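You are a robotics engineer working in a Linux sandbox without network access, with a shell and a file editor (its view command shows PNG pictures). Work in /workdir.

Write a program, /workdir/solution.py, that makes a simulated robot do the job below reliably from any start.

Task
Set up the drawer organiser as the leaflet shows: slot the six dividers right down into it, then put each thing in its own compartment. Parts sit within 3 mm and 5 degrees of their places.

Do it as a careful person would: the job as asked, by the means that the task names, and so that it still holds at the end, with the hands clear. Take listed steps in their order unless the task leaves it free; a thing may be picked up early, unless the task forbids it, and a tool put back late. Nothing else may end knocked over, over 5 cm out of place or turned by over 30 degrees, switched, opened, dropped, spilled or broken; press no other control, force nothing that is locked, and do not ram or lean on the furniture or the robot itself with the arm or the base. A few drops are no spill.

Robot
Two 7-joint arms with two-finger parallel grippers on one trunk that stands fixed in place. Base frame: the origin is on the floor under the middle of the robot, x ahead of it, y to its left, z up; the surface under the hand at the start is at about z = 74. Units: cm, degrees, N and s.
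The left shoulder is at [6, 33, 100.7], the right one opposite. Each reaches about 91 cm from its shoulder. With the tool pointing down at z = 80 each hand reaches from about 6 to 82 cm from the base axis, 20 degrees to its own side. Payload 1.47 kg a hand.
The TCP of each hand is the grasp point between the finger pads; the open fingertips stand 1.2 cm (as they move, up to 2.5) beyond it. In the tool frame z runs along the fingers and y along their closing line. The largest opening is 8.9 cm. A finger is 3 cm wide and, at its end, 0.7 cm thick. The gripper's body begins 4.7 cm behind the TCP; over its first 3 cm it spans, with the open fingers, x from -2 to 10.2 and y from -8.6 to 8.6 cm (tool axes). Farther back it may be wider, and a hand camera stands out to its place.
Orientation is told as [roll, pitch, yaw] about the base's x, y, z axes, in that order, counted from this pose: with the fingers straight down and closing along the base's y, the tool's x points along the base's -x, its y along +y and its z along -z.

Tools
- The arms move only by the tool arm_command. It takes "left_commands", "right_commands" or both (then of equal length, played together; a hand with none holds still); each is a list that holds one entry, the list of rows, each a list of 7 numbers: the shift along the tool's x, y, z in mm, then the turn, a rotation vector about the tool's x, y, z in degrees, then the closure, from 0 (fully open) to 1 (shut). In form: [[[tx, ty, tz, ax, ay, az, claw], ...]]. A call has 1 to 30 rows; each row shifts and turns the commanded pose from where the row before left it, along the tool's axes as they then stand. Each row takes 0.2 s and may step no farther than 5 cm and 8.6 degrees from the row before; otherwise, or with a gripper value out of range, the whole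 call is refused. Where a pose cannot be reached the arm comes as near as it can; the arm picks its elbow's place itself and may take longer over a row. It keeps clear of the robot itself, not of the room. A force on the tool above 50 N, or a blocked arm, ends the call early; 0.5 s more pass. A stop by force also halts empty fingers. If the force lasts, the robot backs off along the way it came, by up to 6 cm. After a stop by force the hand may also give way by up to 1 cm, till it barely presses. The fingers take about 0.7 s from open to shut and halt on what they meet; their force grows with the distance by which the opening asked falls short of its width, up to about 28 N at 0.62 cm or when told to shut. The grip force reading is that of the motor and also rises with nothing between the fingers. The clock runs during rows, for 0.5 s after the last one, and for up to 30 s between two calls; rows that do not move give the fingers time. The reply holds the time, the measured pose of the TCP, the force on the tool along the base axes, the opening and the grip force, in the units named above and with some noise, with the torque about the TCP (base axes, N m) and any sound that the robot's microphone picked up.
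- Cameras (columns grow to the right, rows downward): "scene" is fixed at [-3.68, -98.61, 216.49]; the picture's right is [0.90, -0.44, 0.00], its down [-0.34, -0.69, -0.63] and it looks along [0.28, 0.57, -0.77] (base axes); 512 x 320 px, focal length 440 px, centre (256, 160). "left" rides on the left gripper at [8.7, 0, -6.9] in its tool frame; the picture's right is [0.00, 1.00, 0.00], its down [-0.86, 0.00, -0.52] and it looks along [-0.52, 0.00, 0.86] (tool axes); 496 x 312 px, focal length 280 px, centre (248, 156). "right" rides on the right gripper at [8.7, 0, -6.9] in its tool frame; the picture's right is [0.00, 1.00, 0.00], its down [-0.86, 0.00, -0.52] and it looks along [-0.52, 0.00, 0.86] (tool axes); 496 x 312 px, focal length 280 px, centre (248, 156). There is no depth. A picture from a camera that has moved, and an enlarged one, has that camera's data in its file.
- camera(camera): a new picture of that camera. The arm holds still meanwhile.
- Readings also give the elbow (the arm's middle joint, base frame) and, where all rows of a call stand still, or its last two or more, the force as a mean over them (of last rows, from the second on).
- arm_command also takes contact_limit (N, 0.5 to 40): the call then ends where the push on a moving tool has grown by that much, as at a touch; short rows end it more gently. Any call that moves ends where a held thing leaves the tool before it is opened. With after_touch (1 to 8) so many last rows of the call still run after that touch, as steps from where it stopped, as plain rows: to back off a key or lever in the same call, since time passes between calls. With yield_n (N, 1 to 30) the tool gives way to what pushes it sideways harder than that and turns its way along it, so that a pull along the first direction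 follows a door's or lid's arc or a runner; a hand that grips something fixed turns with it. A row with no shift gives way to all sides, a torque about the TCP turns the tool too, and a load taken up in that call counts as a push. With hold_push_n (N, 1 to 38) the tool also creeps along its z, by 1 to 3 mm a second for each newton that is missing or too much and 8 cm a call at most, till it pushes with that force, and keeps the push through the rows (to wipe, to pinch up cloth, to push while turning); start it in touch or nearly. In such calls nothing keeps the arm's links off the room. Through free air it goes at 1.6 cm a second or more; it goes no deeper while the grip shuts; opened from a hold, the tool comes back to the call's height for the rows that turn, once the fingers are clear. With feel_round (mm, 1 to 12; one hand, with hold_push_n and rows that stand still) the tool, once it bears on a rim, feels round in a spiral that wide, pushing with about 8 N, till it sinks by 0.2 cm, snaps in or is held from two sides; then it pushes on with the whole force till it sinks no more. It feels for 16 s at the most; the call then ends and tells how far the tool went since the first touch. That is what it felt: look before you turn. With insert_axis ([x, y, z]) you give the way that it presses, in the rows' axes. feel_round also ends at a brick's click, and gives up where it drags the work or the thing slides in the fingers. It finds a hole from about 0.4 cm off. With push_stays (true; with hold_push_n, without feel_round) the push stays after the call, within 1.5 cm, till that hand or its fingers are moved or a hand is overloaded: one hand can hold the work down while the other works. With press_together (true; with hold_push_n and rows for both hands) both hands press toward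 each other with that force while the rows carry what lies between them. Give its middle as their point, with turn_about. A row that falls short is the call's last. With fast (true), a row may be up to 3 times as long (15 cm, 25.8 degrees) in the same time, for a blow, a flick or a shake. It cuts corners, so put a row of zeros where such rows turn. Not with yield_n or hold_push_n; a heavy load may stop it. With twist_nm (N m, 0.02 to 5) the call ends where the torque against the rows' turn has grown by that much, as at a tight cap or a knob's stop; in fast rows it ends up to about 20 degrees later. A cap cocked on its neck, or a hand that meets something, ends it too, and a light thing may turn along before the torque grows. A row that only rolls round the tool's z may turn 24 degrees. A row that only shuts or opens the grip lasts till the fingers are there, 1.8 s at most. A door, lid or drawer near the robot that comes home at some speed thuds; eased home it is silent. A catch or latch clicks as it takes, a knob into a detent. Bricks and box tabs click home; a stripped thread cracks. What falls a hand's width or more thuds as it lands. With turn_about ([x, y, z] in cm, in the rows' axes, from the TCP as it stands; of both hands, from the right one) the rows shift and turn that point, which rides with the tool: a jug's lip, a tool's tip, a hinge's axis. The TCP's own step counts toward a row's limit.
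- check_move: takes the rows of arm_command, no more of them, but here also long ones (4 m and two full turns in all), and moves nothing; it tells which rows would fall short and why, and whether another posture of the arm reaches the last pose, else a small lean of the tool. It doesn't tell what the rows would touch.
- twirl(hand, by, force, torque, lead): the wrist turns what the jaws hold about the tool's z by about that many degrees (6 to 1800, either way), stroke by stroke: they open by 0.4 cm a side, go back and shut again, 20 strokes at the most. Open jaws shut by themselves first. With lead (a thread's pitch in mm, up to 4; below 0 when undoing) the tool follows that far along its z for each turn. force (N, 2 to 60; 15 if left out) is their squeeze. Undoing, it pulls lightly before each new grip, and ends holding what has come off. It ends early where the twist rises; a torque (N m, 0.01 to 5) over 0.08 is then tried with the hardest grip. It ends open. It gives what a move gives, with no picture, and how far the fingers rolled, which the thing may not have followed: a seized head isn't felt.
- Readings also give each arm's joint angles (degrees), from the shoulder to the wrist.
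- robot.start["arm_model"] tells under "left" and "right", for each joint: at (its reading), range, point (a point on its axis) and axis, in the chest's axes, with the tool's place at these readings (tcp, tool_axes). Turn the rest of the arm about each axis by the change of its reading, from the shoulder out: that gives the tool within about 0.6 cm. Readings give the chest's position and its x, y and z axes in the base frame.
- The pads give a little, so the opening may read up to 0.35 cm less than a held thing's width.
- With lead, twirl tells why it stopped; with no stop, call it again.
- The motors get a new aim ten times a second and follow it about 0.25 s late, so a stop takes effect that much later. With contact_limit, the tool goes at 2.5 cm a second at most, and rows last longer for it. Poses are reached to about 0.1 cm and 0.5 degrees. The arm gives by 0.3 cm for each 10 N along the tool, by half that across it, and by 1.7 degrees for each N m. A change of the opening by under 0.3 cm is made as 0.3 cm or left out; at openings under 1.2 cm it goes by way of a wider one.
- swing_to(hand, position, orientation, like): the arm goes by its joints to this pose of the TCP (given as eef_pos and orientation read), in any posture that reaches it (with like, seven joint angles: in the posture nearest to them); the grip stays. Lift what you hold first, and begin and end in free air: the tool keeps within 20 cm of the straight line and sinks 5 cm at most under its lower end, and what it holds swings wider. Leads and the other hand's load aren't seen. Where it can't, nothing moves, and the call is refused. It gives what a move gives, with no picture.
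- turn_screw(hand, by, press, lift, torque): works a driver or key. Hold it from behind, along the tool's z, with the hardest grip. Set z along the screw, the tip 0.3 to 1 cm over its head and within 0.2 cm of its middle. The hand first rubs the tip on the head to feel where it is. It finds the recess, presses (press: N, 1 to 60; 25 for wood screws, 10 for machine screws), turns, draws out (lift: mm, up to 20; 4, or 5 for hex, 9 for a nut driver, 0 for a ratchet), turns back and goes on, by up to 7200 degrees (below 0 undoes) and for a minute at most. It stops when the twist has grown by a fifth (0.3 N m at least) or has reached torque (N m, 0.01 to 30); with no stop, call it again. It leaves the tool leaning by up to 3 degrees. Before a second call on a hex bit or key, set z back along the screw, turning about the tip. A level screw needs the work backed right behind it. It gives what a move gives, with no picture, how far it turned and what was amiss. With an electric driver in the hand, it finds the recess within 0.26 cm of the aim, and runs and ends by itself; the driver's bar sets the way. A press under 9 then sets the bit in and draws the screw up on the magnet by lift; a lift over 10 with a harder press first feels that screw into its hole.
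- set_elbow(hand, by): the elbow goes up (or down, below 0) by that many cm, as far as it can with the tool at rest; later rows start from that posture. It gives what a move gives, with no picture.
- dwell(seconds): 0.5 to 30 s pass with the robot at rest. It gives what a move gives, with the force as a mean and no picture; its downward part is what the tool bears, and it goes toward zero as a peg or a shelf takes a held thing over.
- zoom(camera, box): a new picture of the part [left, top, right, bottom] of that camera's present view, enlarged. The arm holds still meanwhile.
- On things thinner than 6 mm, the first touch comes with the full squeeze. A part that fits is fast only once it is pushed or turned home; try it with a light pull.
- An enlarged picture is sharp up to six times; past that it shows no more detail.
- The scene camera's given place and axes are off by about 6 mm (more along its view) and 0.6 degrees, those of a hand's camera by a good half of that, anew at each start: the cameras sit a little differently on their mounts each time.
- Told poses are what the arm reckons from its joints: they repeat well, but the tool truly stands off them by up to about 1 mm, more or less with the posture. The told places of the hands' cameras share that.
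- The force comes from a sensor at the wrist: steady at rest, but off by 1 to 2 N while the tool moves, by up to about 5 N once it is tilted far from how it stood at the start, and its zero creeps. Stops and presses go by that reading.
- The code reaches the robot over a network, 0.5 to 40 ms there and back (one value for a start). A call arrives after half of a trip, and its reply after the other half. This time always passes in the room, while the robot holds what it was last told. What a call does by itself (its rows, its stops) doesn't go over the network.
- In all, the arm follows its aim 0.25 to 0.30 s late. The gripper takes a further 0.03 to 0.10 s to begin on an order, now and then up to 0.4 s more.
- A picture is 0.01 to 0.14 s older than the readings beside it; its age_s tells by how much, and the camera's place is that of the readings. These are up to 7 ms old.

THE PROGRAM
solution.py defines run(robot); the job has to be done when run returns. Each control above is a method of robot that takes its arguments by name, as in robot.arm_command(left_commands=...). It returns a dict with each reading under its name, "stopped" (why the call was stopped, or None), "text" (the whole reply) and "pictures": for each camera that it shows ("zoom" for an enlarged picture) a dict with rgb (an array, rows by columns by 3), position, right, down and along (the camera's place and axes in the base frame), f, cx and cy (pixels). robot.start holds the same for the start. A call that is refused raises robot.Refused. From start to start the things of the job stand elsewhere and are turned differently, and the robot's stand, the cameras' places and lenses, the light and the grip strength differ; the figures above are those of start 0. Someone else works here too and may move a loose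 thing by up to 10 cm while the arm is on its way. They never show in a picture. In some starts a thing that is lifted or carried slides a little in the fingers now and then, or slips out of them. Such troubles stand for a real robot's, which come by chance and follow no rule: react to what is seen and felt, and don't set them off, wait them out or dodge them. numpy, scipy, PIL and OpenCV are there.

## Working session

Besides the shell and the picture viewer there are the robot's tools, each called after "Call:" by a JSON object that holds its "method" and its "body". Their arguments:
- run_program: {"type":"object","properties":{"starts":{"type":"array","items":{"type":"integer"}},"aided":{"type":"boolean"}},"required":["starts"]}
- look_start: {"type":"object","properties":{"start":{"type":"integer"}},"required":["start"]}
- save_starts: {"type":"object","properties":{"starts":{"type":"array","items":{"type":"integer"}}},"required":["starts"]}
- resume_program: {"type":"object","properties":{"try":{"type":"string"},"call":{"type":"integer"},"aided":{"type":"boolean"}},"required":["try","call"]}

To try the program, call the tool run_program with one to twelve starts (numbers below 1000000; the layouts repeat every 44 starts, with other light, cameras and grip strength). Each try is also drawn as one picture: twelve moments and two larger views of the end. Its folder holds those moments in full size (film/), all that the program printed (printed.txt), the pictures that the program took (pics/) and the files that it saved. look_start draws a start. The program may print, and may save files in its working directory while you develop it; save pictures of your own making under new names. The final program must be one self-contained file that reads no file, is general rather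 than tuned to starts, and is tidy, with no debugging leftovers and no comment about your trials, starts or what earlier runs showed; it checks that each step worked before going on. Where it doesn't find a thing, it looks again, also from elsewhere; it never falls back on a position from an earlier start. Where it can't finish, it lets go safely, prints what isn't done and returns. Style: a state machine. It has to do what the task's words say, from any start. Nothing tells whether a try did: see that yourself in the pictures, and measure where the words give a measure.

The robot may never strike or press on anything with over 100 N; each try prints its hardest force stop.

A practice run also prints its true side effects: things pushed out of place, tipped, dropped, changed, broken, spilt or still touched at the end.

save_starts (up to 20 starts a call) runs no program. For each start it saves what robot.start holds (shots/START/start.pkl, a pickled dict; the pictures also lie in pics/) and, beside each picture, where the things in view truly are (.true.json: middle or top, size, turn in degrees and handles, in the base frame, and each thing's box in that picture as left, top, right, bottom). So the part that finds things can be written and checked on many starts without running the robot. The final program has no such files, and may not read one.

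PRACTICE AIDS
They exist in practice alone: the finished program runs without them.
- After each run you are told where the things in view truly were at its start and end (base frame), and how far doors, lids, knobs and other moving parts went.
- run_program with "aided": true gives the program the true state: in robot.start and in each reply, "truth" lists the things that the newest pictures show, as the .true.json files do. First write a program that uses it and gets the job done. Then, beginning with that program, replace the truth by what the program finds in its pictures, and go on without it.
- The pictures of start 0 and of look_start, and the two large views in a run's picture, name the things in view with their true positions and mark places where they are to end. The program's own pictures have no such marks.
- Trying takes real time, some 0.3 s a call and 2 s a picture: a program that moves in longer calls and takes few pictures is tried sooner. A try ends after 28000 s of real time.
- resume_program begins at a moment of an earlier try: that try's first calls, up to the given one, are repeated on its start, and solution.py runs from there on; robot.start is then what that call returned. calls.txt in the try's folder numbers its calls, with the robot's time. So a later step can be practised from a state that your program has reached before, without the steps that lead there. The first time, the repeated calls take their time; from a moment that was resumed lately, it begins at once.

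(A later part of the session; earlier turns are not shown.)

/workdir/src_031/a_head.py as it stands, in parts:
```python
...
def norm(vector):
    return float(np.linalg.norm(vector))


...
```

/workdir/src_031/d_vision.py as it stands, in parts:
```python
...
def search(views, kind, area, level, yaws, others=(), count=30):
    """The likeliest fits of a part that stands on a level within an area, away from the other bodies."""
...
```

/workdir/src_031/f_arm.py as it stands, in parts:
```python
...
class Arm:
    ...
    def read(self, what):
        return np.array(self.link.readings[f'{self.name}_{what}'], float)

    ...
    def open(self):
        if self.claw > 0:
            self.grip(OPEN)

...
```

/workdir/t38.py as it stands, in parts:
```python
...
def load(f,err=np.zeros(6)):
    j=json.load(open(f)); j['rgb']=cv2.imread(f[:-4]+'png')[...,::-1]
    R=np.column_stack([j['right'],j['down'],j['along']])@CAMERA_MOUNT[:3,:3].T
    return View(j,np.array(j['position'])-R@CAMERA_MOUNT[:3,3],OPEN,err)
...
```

View /workdir/pics/v.png

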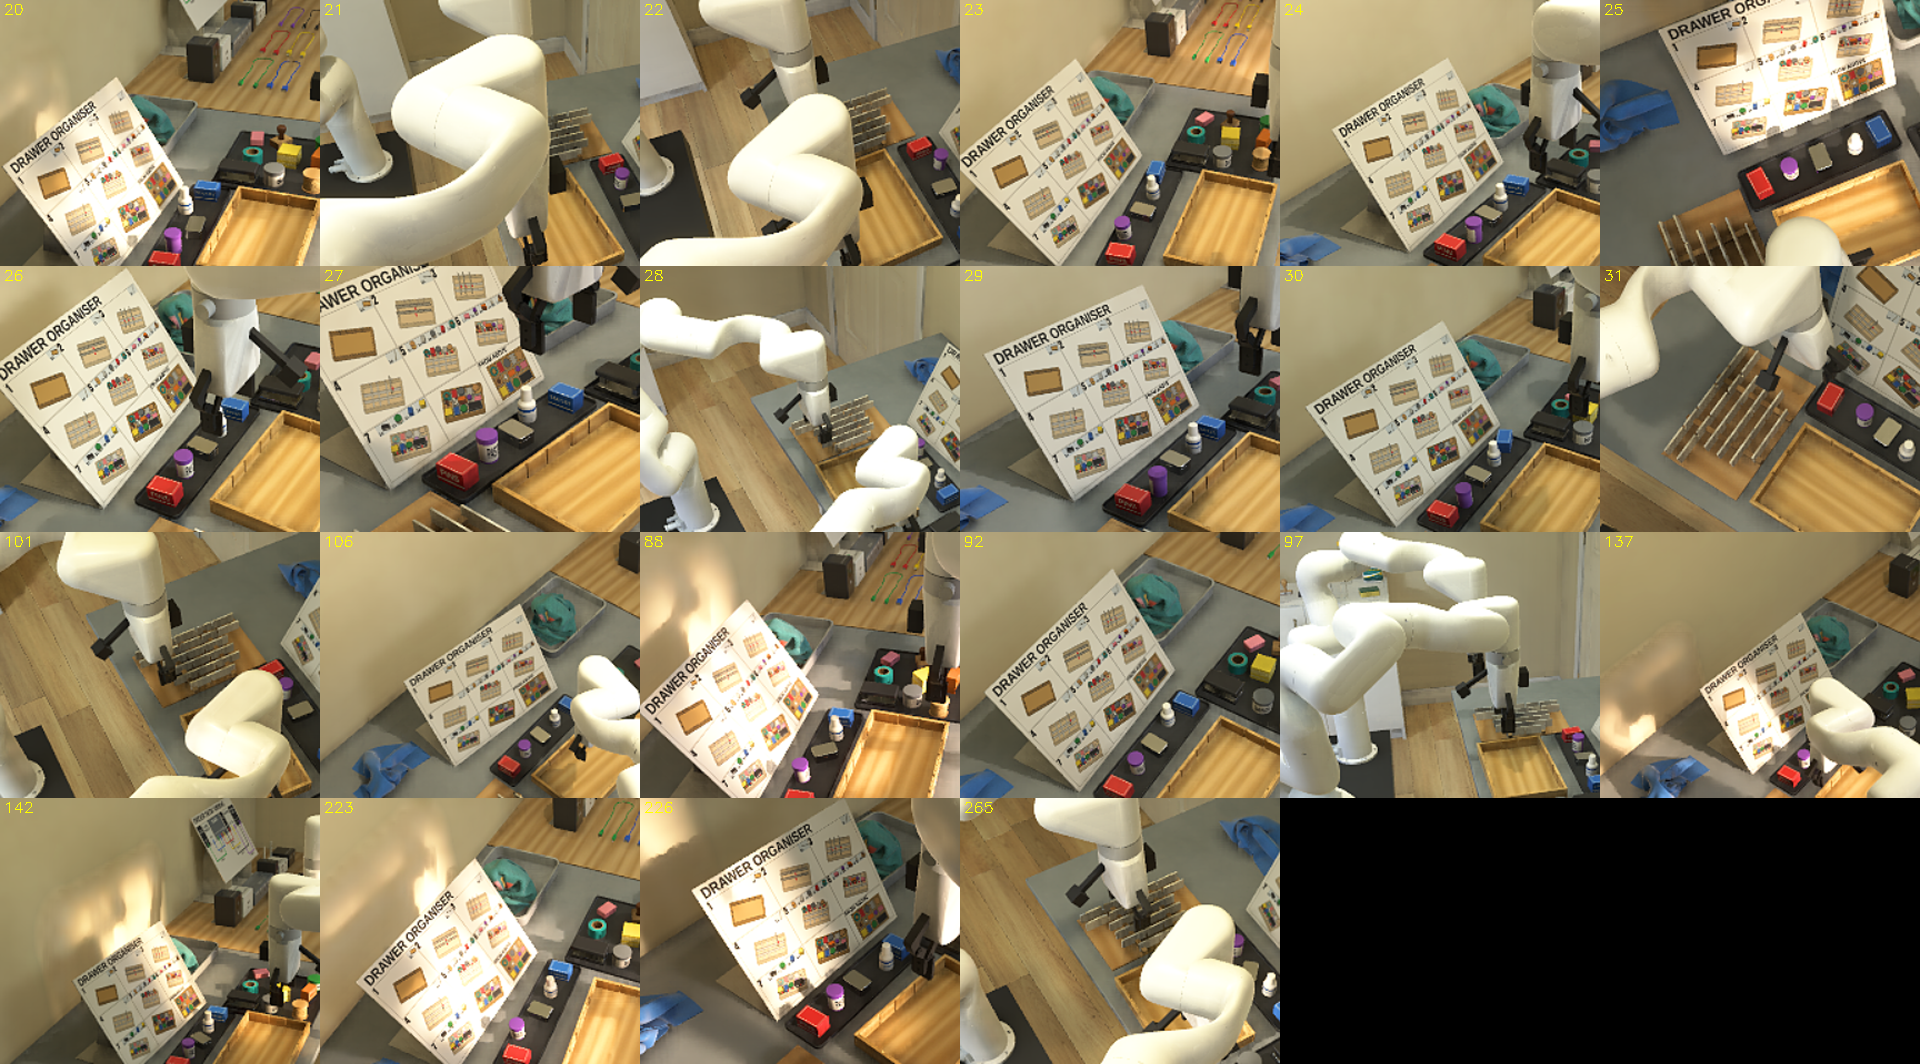

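```bash
cd /workdir && cat > t43.py <<'EOF'
import glob,json,numpy as np,cv2,os,re
out=[]; seen=set()
for d in sorted(glob.glob('runs/018_start*')+glob.glob('runs/025_start*')+glob.glob('runs/031_start*')):
    s=int(d.split('start')[1])
    if s%44 in seen: continue
    seen.add(s%44)
    m=re.search(r'box [\d.]+ fit\(<([-\d.]+) ([-\d.]+) ',open(d+'/log.txt').read()); bx,by=map(float,m.groups())
    P=np.array([bx+28,by-8,79]); best=None
    for f in glob.glob(d+'/pics/*.json'):
        if 'scene' in f or 'zoom' in f or 'true' in f: continue
        j=json.load(open(f)); v=P-j['position']; z=v@j['along']
        if z<5: continue
        u,w=v@j['right']/z*j['f']+j['cx'],v@j['down']/z*j['f']+j['cy']
        if not(60<u<436 and 50<w<170): continue
        sc=np.linalg.norm(v)/max(1e-3,(v@np.array([.85,0,-.5]))/np.linalg.norm(v))**2
        if best is None or sc<best[0]: best=sc,f,u,w,j
    if best is None: continue
    _,f,u,w,j=best
    im=cv2.imread(f.replace('.json','.png'))
    gy,gz=np.meshgrid(np.linspace(14,-14,320),np.linspace(12,-9,240))
    Q=P+gy[...,None]*np.array([0,1,0])+gz[...,None]*np.array([.5,0,.866]); v=Q-j['position']; z=v@j['along']
    c=cv2.remap(im,(v@j['right']/z*j['f']+j['cx']).astype(np.float32),(v@j['down']/z*j['f']+j['cy']).astype(np.float32),cv2.INTER_CUBIC)
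    cv2.putText(c,str(s),(3,14),0,.5,(0,255,255)); out.append(c)
print(len(out))
while len(out)%6: out.append(out[0]*0)
cv2.imwrite('pics/v.png',np.vstack([np.hstack(out[i:i+6]) for i in range(0,len(out),6)]))
EOF
python t43.py
```

```text
6
```

View /workdir/pics/v.png

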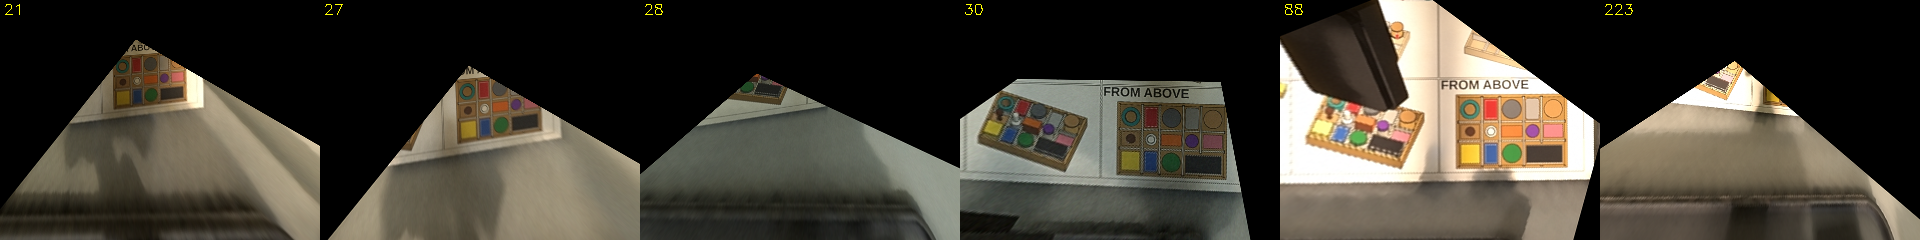

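Call:
{"method": "run_program", "body": {"starts": [223,143,145,160,185,198,199,225,236,250,154,190], "aided": true}}

```text
start 223: the program ran to its end; ended at 1121 s after 604 calls; force stops 0; side effects: none; picture: runs/032_start223/film.png
truly, at the start (base frame, cm): drawer organiser middle [52.8, 7.8, 75.8], turned -87.0 degrees; long divider middle [59.5, 43.5, 76.0], turned 0.0 degrees; long divider middle [59.5, 40.3, 76.0], turned 0.0 degrees; cross divider middle [59.5, 37.1, 76.0], turned 0.0 degrees; cross divider middle [59.5, 33.9, 76.0], turned 0.0 degrees; cross divider middle [59.5, 30.7, 76.0], turned 0.0 degrees; short divider middle [59.5, 27.5, 76.0], turned 0.0 degrees; memo cube middle [58.7, -26.0, 76.5], turned -81.0 degrees; staple box middle [73.0, -6.7, 76.1], turned -87.0 degrees; paper clip tub middle [49.3, -35.2, 76.4], turned -90.0 degrees; hole punch middle [67.8, -16.2, 76.6], turned 0.0 degrees; address stamp middle [59.0, -35.2, 77.3], turned -70.0 degrees; correction fluid bottle middle [73.0, 0.3, 77.7], turned -90.0 degrees; battery carton middle [49.0, -26.0, 77.0], turned -102.0 degrees; paste pot middle [75.8, 14.9, 77.0], turned -146.0 degrees; block rubber middle [68.8, -34.8, 75.4], turned -115.0 degrees
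truly, at the end (base frame, cm): drawer organiser middle [52.8, 7.7, 75.8], turned -87.0 degrees; long divider middle [50.2, 7.6, 75.9], turned -87.0 degrees; long divider middle [55.4, 7.8, 75.9], turned -87.0 degrees; cross divider middle [52.4, 15.7, 75.9], turned 3.0 degrees; cross divider middle [53.0, 4.5, 75.9], turned 3.0 degrees; cross divider middle [52.6, 10.9, 75.9], turned 3.0 degrees; short divider middle [56.2, -0.2, 75.9], turned 3.0 degrees; memo cube middle [46.2, 18.6, 76.6], turned -87.0 degrees; staple box middle [46.4, 13.0, 76.2], turned -88.0 degrees; paper clip tub middle [46.7, 7.4, 76.5], turned -72.0 degrees; hole punch middle [47.1, -1.5, 76.7], turned 93.0 degrees; address stamp middle [52.2, 19.0, 77.4], turned -87.0 degrees; correction fluid bottle middle [52.3, 13.4, 77.8], turned -89.0 degrees; battery carton middle [52.8, 7.7, 77.1], turned -87.0 degrees; paste pot middle [53.0, 2.1, 77.1], turned -159.0 degrees; block rubber middle [53.3, -3.5, 75.5], turned -85.0 degrees
Place: the right hand was stopped: stopped in row 7 (right hand): the held thing left the tool; the commanded pose is now the measured one
All parts are in their places.

start 143: the program ran to its end; ended at 1101 s after 612 calls; force stops 0; side effects: none; picture: runs/032_start143/film.png
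truly, at the start (base frame, cm): drawer organiser middle [48.3, -4.3, 75.8], turned 89.0 degrees; long divider middle [53.2, 34.4, 76.0], turned 2.0 degrees; long divider middle [53.3, 31.2, 76.0], turned 2.0 degrees; cross divider middle [53.4, 28.0, 76.0], turned 2.0 degrees; cross divider middle [53.5, 24.8, 76.0], turned 2.0 degrees; cross divider middle [53.6, 21.6, 76.0], turned 2.0 degrees; short divider middle [53.7, 18.4, 76.0], turned 2.0 degrees; memo cube middle [53.7, -36.0, 76.5], turned -81.0 degrees; staple box middle [68.0, -16.7, 76.1], turned -87.0 degrees; paper clip tub middle [44.3, -45.2, 76.4], turned -90.0 degrees; hole punch middle [62.8, -26.2, 76.6], turned 0.0 degrees; address stamp middle [54.0, -45.2, 77.3], turned -70.0 degrees; correction fluid bottle middle [68.0, -9.7, 77.7], turned -90.0 degrees; battery carton middle [44.0, -36.0, 77.0], turned -102.0 degrees; paste pot middle [68.0, 4.3, 77.0], turned -90.0 degrees; block rubber middle [64.0, -46.7, 75.4], turned 108.0 degrees
truly, at the end (base frame, cm): drawer organiser middle [48.2, -4.4, 75.8], turned 88.0 degrees; long divider middle [50.8, -4.5, 75.9], turned -92.0 degrees; long divider middle [45.6, -4.3, 75.9], turned -92.0 degrees; cross divider middle [48.5, 3.6, 75.9], turned -2.0 degrees; cross divider middle [48.3, -1.2, 75.9], turned -2.0 degrees; cross divider middle [48.1, -7.6, 75.9], turned -2.0 degrees; short divider middle [51.0, -12.5, 75.9], turned -2.0 degrees; memo cube middle [42.6, 7.0, 76.6], turned -92.0 degrees; staple box middle [42.4, 1.4, 76.2], turned -92.0 degrees; paper clip tub middle [42.2, -4.2, 76.5], turned -64.0 degrees; hole punch middle [41.8, -13.0, 76.7], turned 88.0 degrees; address stamp middle [48.6, 6.7, 77.4], turned -92.0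 degrees; correction fluid bottle middle [48.4, 1.2, 77.8], turned -92.0 degrees; battery carton middle [48.2, -4.4, 77.1], turned -92.0 degrees; paste pot middle [48.1, -9.9, 77.1], turned -93.0 degrees; washi tape roll middle [54.6, 6.7, 76.0], turned -46.0 degrees
Pick: the paper clip tub is not where it was
All parts are in their places.

start 145: the program ran to its end; ended at 1152 s after 623 calls; force stops 0; side effects: none; picture: runs/032_start145/film.png
truly, at the start (base frame, cm): drawer organiser middle [55.3, 14.0, 75.8], turned -94.0 degrees; long divider middle [59.5, 53.5, 76.0], turned 0.0 degrees; long divider middle [59.5, 50.3, 76.0], turned 0.0 degrees; cross divider middle [59.5, 47.1, 76.0], turned 0.0 degrees; cross divider middle [59.5, 43.9, 76.0], turned 0.0 degrees; cross divider middle [59.5, 40.7, 76.0], turned 0.0 degrees; short divider middle [59.5, 37.5, 76.0], turned 0.0 degrees; memo cube middle [52.4, -19.6, 76.5], turned 92.0 degrees; staple box middle [73.0, 3.3, 76.1], turned -87.0 degrees; paper clip tub middle [48.6, -27.7, 76.4], turned -89.0 degrees; hole punch middle [66.8, -8.4, 76.6], turned 1.0 degrees; address stamp middle [60.4, -18.1, 77.3], turned 96.0 degrees; correction fluid bottle middle [76.0, 8.9, 77.7], turned -64.0 degrees; battery carton middle [45.5, -20.1, 77.0], turned 100.0 degrees; paste pot middle [73.0, 24.3, 77.0], turned -90.0 degrees; block rubber middle [68.1, -27.0, 75.4], turned -114.0 degrees
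truly, at the end (base frame, cm): drawer organiser middle [55.3, 13.8, 75.8], turned -94.0 degrees; long divider middle [57.9, 13.7, 75.9], turned -94.0 degrees; long divider middle [52.7, 14.0, 75.9], turned -94.0 degrees; cross divider middle [55.5, 17.1, 75.9], turned -4.0 degrees; cross divider middle [55.1, 10.7, 75.9], turned -4.0 degrees; cross divider middle [55.9, 21.8, 75.9], turned -4.0 degrees; short divider middle [57.8, 5.6, 75.9], turned -4.0 degrees; memo cube middle [50.0, 25.4, 76.6], turned 86.0 degrees; staple box middle [49.7, 20.0, 76.2], turned -94.0 degrees; paper clip tub middle [49.2, 14.3, 76.5], turned -108.0 degrees; hole punch middle [48.7, 5.5, 76.7], turned 86.0 degrees; address stamp middle [56.0, 25.1, 77.4], turned 86.0 degrees; correction fluid bottle middle [55.6, 19.6, 77.8], turned -68.0 degrees; battery carton middle [55.3, 13.9, 77.1], turned 86.0 degrees; paste pot middle [55.0, 8.3, 77.1], turned -94.0 degrees; block rubber middle [54.5, 2.7, 75.5], turned -93.0 degrees
Pick: the rubber band tub is not where it was
All parts are in their places.

start 160: the program ran to its end; ended at 1170 s after 620 calls; force stops 0; side effects: none; picture: runs/032_start160/film.png
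truly, at the start (base frame, cm): drawer organiser middle [52.9, 17.3, 75.8], turned -93.0 degrees; long divider middle [59.5, 53.5, 76.0], turned 0.0 degrees; long divider middle [59.5, 50.3, 76.0], turned 0.0 degrees; cross divider middle [59.5, 47.1, 76.0], turned 0.0 degrees; cross divider middle [59.5, 43.9, 76.0], turned 0.0 degrees; cross divider middle [59.5, 40.7, 76.0], turned 0.0 degrees; short divider middle [59.5, 37.5, 76.0], turned 0.0 degrees; memo cube middle [56.1, -17.7, 76.5], turned 9.0 degrees; staple box middle [73.0, 3.3, 76.1], turned -87.0 degrees; paper clip tub middle [49.2, -28.0, 76.4], turned -84.0 degrees; hole punch middle [65.6, -7.1, 76.6], turned 6.0 degrees; address stamp middle [58.9, -27.0, 77.3], turned -64.0 degrees; correction fluid bottle middle [74.0, 8.9, 77.7], turned 7.0 degrees; battery carton middle [46.3, -17.7, 77.0], turned 38.0 degrees; paste pot middle [75.6, 23.5, 77.0], turned -81.0 degrees; block rubber middle [64.7, -24.3, 75.4], turned 101.0 degrees
truly, at the end (base frame, cm): drawer organiser middle [53.0, 17.2, 75.8], turned -93.0 degrees; long divider middle [50.4, 17.4, 75.9], turned -93.0 degrees; long divider middle [55.6, 17.1, 75.9], turned -93.0 degrees; cross divider middle [52.8, 14.0, 75.9], turned -3.0 degrees; cross divider middle [53.4, 25.2, 75.9], turned -3.0 degrees; cross divider middle [53.2, 20.4, 75.9], turned -3.0 degrees; short divider middle [55.6, 9.1, 75.9], turned -3.0 degrees; memo cube middle [47.6, 28.7, 76.6], turned 87.0 degrees; staple box middle [47.3, 23.2, 76.2], turned -92.0 degrees; paper clip tub middle [47.0, 17.6, 76.5], turned -42.0 degrees; hole punch middle [46.4, 8.7, 76.7], turned 88.0 degrees; address stamp middle [53.5, 28.5, 77.4], turned -93.0 degrees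; correction fluid bottle middle [53.3, 22.8, 77.8], turned 5.0 degrees; battery carton middle [52.9, 17.1, 77.1], turned 87.0 degrees; paste pot middle [52.6, 11.6, 77.1], turned -83.0 degrees; block rubber middle [52.4, 6.1, 75.5], turned 87.0 degrees
All parts are in their places.

start 185: the program ran to its end; ended at 1102 s after 595 calls; force stops 0; side effects: none; picture: runs/032_start185/film.png
truly, at the start (base frame, cm): drawer organiser middle [52.7, 10.6, 75.8], turned -89.0 degrees; long divider middle [59.5, 48.5, 76.0], turned 0.0 degrees; long divider middle [59.5, 45.3, 76.0], turned 0.0 degrees; cross divider middle [59.5, 42.1, 76.0], turned 0.0 degrees; cross divider middle [59.5, 38.9, 76.0], turned 0.0 degrees; cross divider middle [59.5, 35.7, 76.0], turned 0.0 degrees; short divider middle [59.5, 32.5, 76.0], turned 0.0 degrees; memo cube middle [59.6, -19.8, 76.5], turned -176.0 degrees; staple box middle [73.0, -1.7, 76.1], turned -87.0 degrees; paper clip tub middle [49.3, -30.2, 76.4], turned -90.0 degrees; hole punch middle [67.8, -11.2, 76.6], turned 0.0 degrees; address stamp middle [59.0, -30.2, 77.3], turned -70.0 degrees; correction fluid bottle middle [73.0, 5.3, 77.7], turned -90.0 degrees; battery carton middle [49.0, -21.0, 77.0], turned -102.0 degrees; paste pot middle [73.0, 19.3, 77.0], turned -90.0 degrees; block rubber middle [66.3, -28.9, 75.4], turned 78.0 degrees
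truly, at the end (base frame, cm): drawer organiser middle [52.8, 10.5, 75.8], turned -88.0 degrees; long divider middle [55.4, 10.6, 75.9], turned -89.0 degrees; long divider middle [50.2, 10.4, 75.9], turned -89.0 degrees; cross divider middle [52.6, 18.5, 75.9], turned 2.0 degrees; cross divider middle [52.7, 13.7, 75.9], turned 2.0 degrees; cross divider middle [52.9, 7.3, 75.9], turned 1.0 degrees; short divider middle [56.1, 2.5, 75.9], turned 2.0 degrees; memo cube middle [46.5, 21.6, 76.6], turned -179.0 degrees; staple box middle [46.6, 15.9, 76.2], turned -89.0 degrees; paper clip tub middle [46.9, 10.3, 76.5], turned -43.0 degrees; hole punch middle [46.9, 1.6, 76.7], turned 91.0 degrees; address stamp middle [52.5, 21.7, 77.4], turned -88.0 degrees; correction fluid bottle middle [52.6, 16.2, 77.8], turned -89.0 degrees; battery carton middle [52.8, 10.4, 77.1], turned -89.0 degrees; paste pot middle [52.9, 4.8, 77.1], turned -104.0 degrees; block rubber middle [53.0, -0.7, 75.5], turned 89.0 degrees
All parts are in their places.

start 198: the program ran to its end; ended at 1091 s after 603 calls; force stops 0; side effects: none; picture: runs/032_start198/film.png
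truly, at the start (base frame, cm): drawer organiser middle [55.0, -1.4, 75.8], turned -87.0 degrees; long divider middle [59.5, 34.3, 76.0], turned 2.0 degrees; long divider middle [59.7, 31.1, 76.0], turned 2.0 degrees; cross divider middle [59.8, 27.9, 76.0], turned 2.0 degrees; cross divider middle [59.9, 24.7, 76.0], turned 2.0 degrees; cross divider middle [60.0, 21.5, 76.0], turned 2.0 degrees; short divider middle [60.1, 18.3, 76.0], turned 2.0 degrees; memo cube middle [58.3, -34.4, 76.5], turned 81.0 degrees; staple box middle [73.0, -16.7, 76.1], turned -87.0 degrees; paper clip tub middle [49.3, -45.2, 76.4], turned -90.0 degrees; hole punch middle [67.8, -26.2, 76.6], turned 0.0 degrees; address stamp middle [59.0, -45.2, 77.3], turned -70.0 degrees; correction fluid bottle middle [73.0, -9.7, 77.7], turned -90.0 degrees; battery carton middle [49.0, -36.0, 77.0], turned -102.0 degrees; paste pot middle [75.9, 4.9, 77.0], turned -130.0 degrees; block rubber middle [68.8, -44.8, 75.4], turned -115.0 degrees
truly, at the end (base frame, cm): drawer organiser middle [55.2, -1.4, 75.8], turned -87.0 degrees; long divider middle [52.6, -1.5, 75.9], turned -87.0 degrees; long divider middle [57.8, -1.2, 75.9], turned -87.0 degrees; cross divider middle [55.3, -4.6, 75.9], turned 3.0 degrees; cross divider middle [55.0, 1.8, 75.9], turned 3.0 degrees; cross divider middle [54.7, 6.6, 75.9], turned 3.0 degrees; short divider middle [58.7, -9.2, 75.9], turned 3.0 degrees; memo cube middle [48.6, 9.5, 76.6], turned 93.0 degrees; staple box middle [48.9, 4.0, 76.2], turned -88.0 degrees; paper clip tub middle [49.2, -1.6, 76.5], turned -73.0 degrees; hole punch middle [49.7, -10.6, 76.7], turned 93.0 degrees; address stamp middle [54.6, 9.8, 77.4], turned -86.0 degrees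; correction fluid bottle middle [55.0, 4.2, 77.8], turned -87.0 degrees; battery carton middle [55.2, -1.4, 77.1], turned -87.0 degrees; paste pot middle [55.5, -7.0, 77.1], turned -141.0 degrees; block rubber middle [55.8, -12.6, 75.5], turned -87.0 degrees
Check: the organiser is not where it was
All parts are in their places.

start 199: the program ran to its end; ended at 1267 s after 670 calls; force stops 0; side effects: none; picture: runs/032_start199/film.png
truly, at the start (base frame, cm): drawer organiser middle [48.0, 15.6, 75.8], turned -92.0 degrees; long divider middle [53.7, 54.1, 76.0], turned 1.0 degrees; long divider middle [53.8, 50.9, 76.0], turned 1.0 degrees; cross divider middle [53.8, 47.7, 76.0], turned 1.0 degrees; cross divider middle [53.9, 44.5, 76.0], turned 1.0 degrees; cross divider middle [54.0, 41.3, 76.0], turned 1.0 degrees; short divider middle [54.1, 38.1, 76.0], turned 1.0 degrees; memo cube middle [53.7, -16.0, 76.5], turned -81.0 degrees; staple box middle [69.7, 3.1, 76.1], turned 4.0 degrees; paper clip tub middle [44.3, -25.2, 76.4], turned -90.0 degrees; hole punch middle [62.8, -6.2, 76.6], turned 0.0 degrees; address stamp middle [55.6, -23.9, 77.3], turned 70.0 degrees; correction fluid bottle middle [68.0, 10.3, 77.7], turned -90.0 degrees; battery carton middle [44.0, -16.0, 77.0], turned -102.0 degrees; paste pot middle [70.0, 24.7, 77.0], turned -177.0 degrees; block rubber middle [63.8, -24.8, 75.4], turned -115.0 degrees
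truly, at the end (base frame, cm): drawer organiser middle [48.0, 15.4, 75.8], turned -92.0 degrees; long divider middle [45.4, 15.5, 75.9], turned -92.0 degrees; long divider middle [50.6, 15.3, 75.9], turned -92.0 degrees; cross divider middle [47.9, 12.2, 75.9], turned -2.0 degrees; cross divider middle [48.1, 18.6, 75.9], turned -2.0 degrees; cross divider middle [48.2, 23.4, 75.9], turned -2.0 degrees; short divider middle [50.8, 7.4, 75.9], turned -2.0 degrees; memo cube middle [42.4, 26.8, 76.6], turned -92.0 degrees; staple box middle [42.1, 21.2, 76.2], turned 88.0 degrees; paper clip tub middle [42.0, 15.5, 76.5], turned -91.0 degrees; hole punch middle [41.7, 6.7, 76.7], turned 88.0 degrees; address stamp middle [48.3, 26.6, 77.4], turned 89.0 degrees; correction fluid bottle middle [48.2, 21.0, 77.8], turned -92.0 degrees; battery carton middle [48.0, 15.4, 77.1], turned -92.0 degrees; paste pot middle [48.0, 9.7, 77.1], turned -179.0 degrees; block rubber middle [47.7, 4.2, 75.5], turned -90.0 degrees
Slot: the left hand was stopped: stopped in row 5 (left hand): the held thing left the tool; the commanded pose is now the measured one
Place: the right hand was stopped: stopped in row 5 (right hand): the held thing left the tool; the commanded pose is now the measured one
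All parts are in their places.

start 225: the program ran to its end; ended at 1135 s after 621 calls; force stops 0; side effects: none; picture: runs/032_start225/film.png
truly, at the start (base frame, cm): drawer organiser middle [47.3, 13.1, 75.8], turned -88.0 degrees; long divider middle [54.5, 48.5, 76.0], turned 0.0 degrees; long divider middle [54.5, 45.3, 76.0], turned 0.0 degrees; cross divider middle [54.5, 42.1, 76.0], turned 0.0 degrees; cross divider middle [54.5, 38.9, 76.0], turned 0.0 degrees; cross divider middle [54.5, 35.7, 76.0], turned 0.0 degrees; short divider middle [54.5, 32.5, 76.0], turned 0.0 degrees; memo cube middle [55.5, -21.5, 76.5], turned 129.0 degrees; staple box middle [68.0, -1.7, 76.1], turned -87.0 degrees; paper clip tub middle [44.3, -30.2, 76.4], turned -90.0 degrees; hole punch middle [62.8, -11.2, 76.6], turned 0.0 degrees; address stamp middle [54.0, -30.2, 77.3], turned -70.0 degrees; correction fluid bottle middle [68.0, 5.3, 77.7], turned -90.0 degrees; battery carton middle [44.0, -21.0, 77.0], turned -102.0 degrees; paste pot middle [68.0, 19.3, 77.0], turned -90.0 degrees; block rubber middle [63.8, -29.8, 75.4], turned -115.0 degrees
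truly, at the end (base frame, cm): drawer organiser middle [47.4, 13.2, 75.8], turned -88.0 degrees; long divider middle [50.0, 13.2, 75.9], turned -88.0 degrees; long divider middle [44.8, 13.1, 75.9], turned -88.0 degrees; cross divider middle [47.1, 21.1, 75.9], turned 2.0 degrees; cross divider middle [47.3, 16.4, 75.9], turned 2.0 degrees; cross divider middle [47.5, 10.0, 75.9], turned 2.0 degrees; short divider middle [50.7, 5.3, 75.9], turned 2.0 degrees; memo cube middle [41.0, 24.1, 76.6], turned -178.0 degrees; staple box middle [41.2, 18.6, 76.2], turned -89.0 degrees; paper clip tub middle [41.4, 12.9, 76.5], turned -73.0 degrees; hole punch middle [41.6, 4.2, 76.7], turned 92.0 degrees; address stamp middle [46.9, 24.4, 77.4], turned -88.0 degrees; correction fluid bottle middle [47.1, 18.8, 77.8], turned -88.0 degrees; battery carton middle [47.4, 13.1, 77.1], turned -87.0 degrees; paste pot middle [47.6, 7.5, 77.1], turned -103.0 degrees; block rubber middle [47.8, 2.0, 75.5], turned -87.0 degrees
Pick: the drawing pin box is not where it was
All parts are in their places.

start 236: the program ran to its end; ended at 744 s after 381 calls; force stops 0; side effects: none; picture: runs/032_start236/film.png
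truly, at the start (base frame, cm): drawer organiser middle [44.6, 7.8, 75.8], turned -91.0 degrees; long divider middle [49.2, 44.4, 76.0], turned 1.0 degrees; long divider middle [49.3, 41.2, 76.0], turned 1.0 degrees; cross divider middle [49.4, 38.0, 76.0], turned 1.0 degrees; cross divider middle [49.5, 34.8, 76.0], turned 1.0 degrees; cross divider middle [49.5, 31.6, 76.0], turned 1.0 degrees; short divider middle [49.6, 28.4, 76.0], turned 1.0 degrees; memo cube middle [50.8, -24.8, 76.5], turned 57.0 degrees; staple box middle [63.0, -6.7, 76.1], turned -87.0 degrees; paper clip tub middle [40.8, -37.7, 76.4], turned -128.0 degrees; hole punch middle [57.8, -16.2, 76.6], turned 0.0 degrees; address stamp middle [48.8, -32.9, 77.3], turned 14.0 degrees; correction fluid bottle middle [63.0, 0.3, 77.7], turned -90.0 degrees; battery carton middle [39.0, -26.0, 77.0], turned -102.0 degrees; paste pot middle [61.0, 15.6, 77.0], turned -164.0 degrees; block rubber middle [56.9, -34.9, 75.4], turned 54.0 degrees
truly, at the end (base frame, cm): drawer organiser middle [44.7, 7.7, 75.8], turned -91.0 degrees; long divider middle [42.1, 7.8, 75.9], turned -91.0 degrees; long divider middle [47.3, 7.7, 75.9], turned -91.0 degrees; cross divider middle [44.8, 15.7, 75.9], turned -1.0 degrees; cross divider middle [45.1, 15.7, 78.8], turned -1.0 degrees; cross divider middle [44.7, 10.9, 75.9], turned -1.0 degrees; short divider middle [49.6, 28.4, 76.0], turned 1.0 degrees; staple box middle [63.0, -6.7, 76.1], turned -87.0 degrees; paper clip tub middle [40.8, -37.7, 76.4], turned -128.0 degrees; hole punch middle [57.8, -16.2, 76.6], turned 0.0 degrees; address stamp middle [48.8, -32.9, 77.3], turned 14.0 degrees; correction fluid bottle middle [63.0, 0.3, 77.7],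 turned -90.0 degrees; battery carton middle [39.0, -26.0, 77.0], turned -102.0 degrees; paste pot middle [61.0, 15.6, 77.0], turned -164.0 degrees; block rubber middle [56.9, -34.9, 75.4], turned 54.0 degrees; drawing pin box middle [63.0, 21.3, 76.1], turned -86.0 degrees
Check: the organiser is not where it was
Pick: the cross divider is not where it was
Pick: the cross divider is not where it was
Pick: the cross divider is not where it was
Pick: the cross divider is not where it was
Pick: the cross divider is not where it was
Pick: the cross divider is not where it was
Not done: cross divider, short divider, stamp tin, washi tape roll, drawing pin box, twine spool, rubber band tub, block rubber, paste pot, battery carton, address stamp, correction fluid bottle, staple box, paper clip tub, memo cube, hole punch

start 250: the program ran to its end; ended at 1092 s after 599 calls; force stops 0; side effects: none; picture: runs/032_start250/film.png
truly, at the start (base frame, cm): drawer organiser middle [44.0, 10.6, 75.8], turned -90.0 degrees; long divider middle [49.5, 48.5, 76.0], turned 0.0 degrees; long divider middle [49.5, 45.3, 76.0], turned 0.0 degrees; cross divider middle [49.5, 42.1, 76.0], turned 0.0 degrees; cross divider middle [49.5, 38.9, 76.0], turned 0.0 degrees; cross divider middle [49.5, 35.7, 76.0], turned 0.0 degrees; short divider middle [49.5, 32.5, 76.0], turned 0.0 degrees; memo cube middle [50.7, -22.0, 76.5], turned 89.0 degrees; staple box middle [64.2, -1.6, 76.1], turned 24.0 degrees; paper clip tub middle [38.7, -32.0, 76.4], turned -87.0 degrees; hole punch middle [56.3, -12.2, 76.6], turned 3.0 degrees; address stamp middle [48.4, -31.5, 77.3], turned -67.0 degrees; correction fluid bottle middle [63.0, 5.3, 77.7], turned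 -90.0 degrees; battery carton middle [36.2, -24.3, 77.0], turned 71.0 degrees; paste pot middle [61.5, 20.2, 77.0], turned 44.0 degrees; block rubber middle [56.8, -29.1, 75.4], turned -123.0 degrees
truly, at the end (base frame, cm): drawer organiser middle [43.9, 10.5, 75.8], turned -90.0 degrees; long divider middle [46.5, 10.5, 75.9], turned -90.0 degrees; long divider middle [41.3, 10.5, 75.9], turned -90.0 degrees; cross divider middle [43.9, 18.5, 75.9], turned 0.0 degrees; cross divider middle [43.9, 7.3, 75.9], turned 0.0 degrees; cross divider middle [43.9, 13.7, 75.9], turned 0.0 degrees; short divider middle [46.9, 2.5, 75.9], turned 0.0 degrees; memo cube middle [37.8, 21.7, 76.6], turned 90.0 degrees; staple box middle [37.8, 16.1, 76.2], turned 91.0 degrees; paper clip tub middle [37.9, 10.5, 76.5], turned -40.0 degrees; hole punch middle [37.9, 1.7, 76.7], turned 91.0 degrees; address stamp middle [43.8, 21.7, 77.4], turned -93.0 degrees; correction fluid bottle middle [43.9, 16.1, 77.8], turned -90.0 degrees; battery carton middle [43.9, 10.6, 77.1], turned 90.0 degrees; paste pot middle [44.0, 4.9, 77.1], turned 30.0 degrees; block rubber middle [44.0, -0.7, 75.5], turned -90.0 degrees
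All parts are in their places.

start 154: the program ran to its end; ended at 1044 s after 583 calls; force stops 0; side effects: none; picture: runs/032_start154/film.png
truly, at the start (base frame, cm): drawer organiser middle [55.0, -1.4, 75.8], turned -87.0 degrees; long divider middle [59.5, 34.3, 76.0], turned 2.0 degrees; long divider middle [59.7, 31.1, 76.0], turned 2.0 degrees; cross divider middle [59.8, 27.9, 76.0], turned 2.0 degrees; cross divider middle [59.9, 24.7, 76.0], turned 2.0 degrees; cross divider middle [60.0, 21.5, 76.0], turned 2.0 degrees; short divider middle [60.1, 18.3, 76.0], turned 2.0 degrees; memo cube middle [58.3, -34.4, 76.5], turned 81.0 degrees; staple box middle [73.0, -16.7, 76.1], turned -87.0 degrees; paper clip tub middle [49.3, -45.2, 76.4], turned -90.0 degrees; hole punch middle [67.8, -26.2, 76.6], turned 0.0 degrees; address stamp middle [59.0, -45.2, 77.3], turned -70.0 degrees; correction fluid bottle middle [73.0, -9.7, 77.7], turned -90.0 degrees; battery carton middle [49.0, -36.0, 77.0], turned -102.0 degrees; paste pot middle [75.9, 4.9, 77.0], turned -130.0 degrees; block rubber middle [68.8, -44.8, 75.4], turned -115.0 degrees
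truly, at the end (base frame, cm): drawer organiser middle [55.0, -1.5, 75.8], turned -87.0 degrees; long divider middle [52.4, -1.5, 75.9], turned -88.0 degrees; long divider middle [57.6, -1.3, 75.9], turned -88.0 degrees; cross divider middle [54.7, 6.5, 75.9], turned 2.0 degrees; cross divider middle [54.9, 1.7, 75.9], turned 2.0 degrees; cross divider middle [55.2, -4.6, 75.9], turned 3.0 degrees; short divider middle [58.3, -9.3, 75.9], turned 2.0 degrees; memo cube middle [48.5, 9.5, 76.6], turned 92.0 degrees; staple box middle [48.8, 3.9, 76.2], turned -88.0 degrees; hole punch middle [49.3, -10.5, 76.7], turned 92.0 degrees; address stamp middle [54.5, 9.7, 77.4], turned -90.0 degrees; correction fluid bottle middle [54.8, 4.1, 77.8], turned -87.0 degrees; paste pot middle [55.3, -6.9, 77.1], turned -143.0 degrees; block rubber middle [55.5, -12.6, 75.5], turned -88.0 degrees; washi tape roll middle [60.6, 9.9, 76.0], turned -103.0 degrees; drawing pin box middle [60.8, 4.5, 76.2], turned -88.0 degrees
All parts are in their places.

start 190: the program ran to its end; ended at 1049 s after 571 calls; force stops 0; side effects: none; picture: runs/032_start190/film.png
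truly, at the start (base frame, cm): drawer organiser middle [44.2, 7.6, 75.8], turned -91.0 degrees; long divider middle [46.6, 44.1, 76.0], turned 2.0 degrees; long divider middle [46.7, 40.9, 76.0], turned 2.0 degrees; cross divider middle [46.9, 37.7, 76.0], turned 2.0 degrees; cross divider middle [47.0, 34.5, 76.0], turned 2.0 degrees; cross divider middle [47.1, 31.3, 76.0], turned 2.0 degrees; short divider middle [47.3, 28.1, 76.0], turned 2.0 degrees; memo cube middle [48.7, -26.0, 76.5], turned -81.0 degrees; staple box middle [63.0, -6.7, 76.1], turned -87.0 degrees; paper clip tub middle [39.3, -35.2, 76.4], turned -90.0 degrees; hole punch middle [57.8, -16.2, 76.6], turned 0.0 degrees; address stamp middle [48.7, -33.8, 77.3], turned 114.0 degrees; correction fluid bottle middle [64.1, 1.4, 77.7], turned 51.0 degrees; battery carton middle [39.5, -23.6, 77.0], turned 24.0 degrees; paste pot middle [63.0, 14.3, 77.0], turned -90.0 degrees; block rubber middle [58.3, -31.9, 75.4], turned 168.0 degrees
truly, at the end (base frame, cm): drawer organiser middle [44.4, 7.8, 75.8], turned -91.0 degrees; long divider middle [41.8, 7.8, 75.9], turned -91.0 degrees; long divider middle [47.0, 7.7, 75.9], turned -91.0 degrees; cross divider middle [44.5, 11.0, 75.9], turned -1.0 degrees; cross divider middle [44.6, 15.8, 75.9], turned -1.0 degrees; cross divider middle [44.4, 4.6, 75.9], turned -1.0 degrees; short divider middle [47.3, -0.3, 75.9], turned -1.0 degrees; staple box middle [38.6, 13.6, 76.2], turned -91.0 degrees; paper clip tub middle [38.4, 7.9, 76.5], turned -90.0 degrees; hole punch middle [38.2, -0.9, 76.7], turned 89.0 degrees; address stamp middle [44.6, 19.0, 77.4], turned 89.0 degrees; correction fluid bottle middle [44.5, 13.4, 77.8], turned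 50.0 degrees; battery carton middle [44.5, 7.8, 77.1], turned 89.0 degrees; paste pot middle [44.3, 2.2, 77.1], turned -91.0 degrees; block rubber middle [44.3, -3.4, 75.5], turned 89.0 degrees; washi tape roll middle [50.6, 19.0, 76.0], turned 20.0 degrees
All parts are in their places.
```

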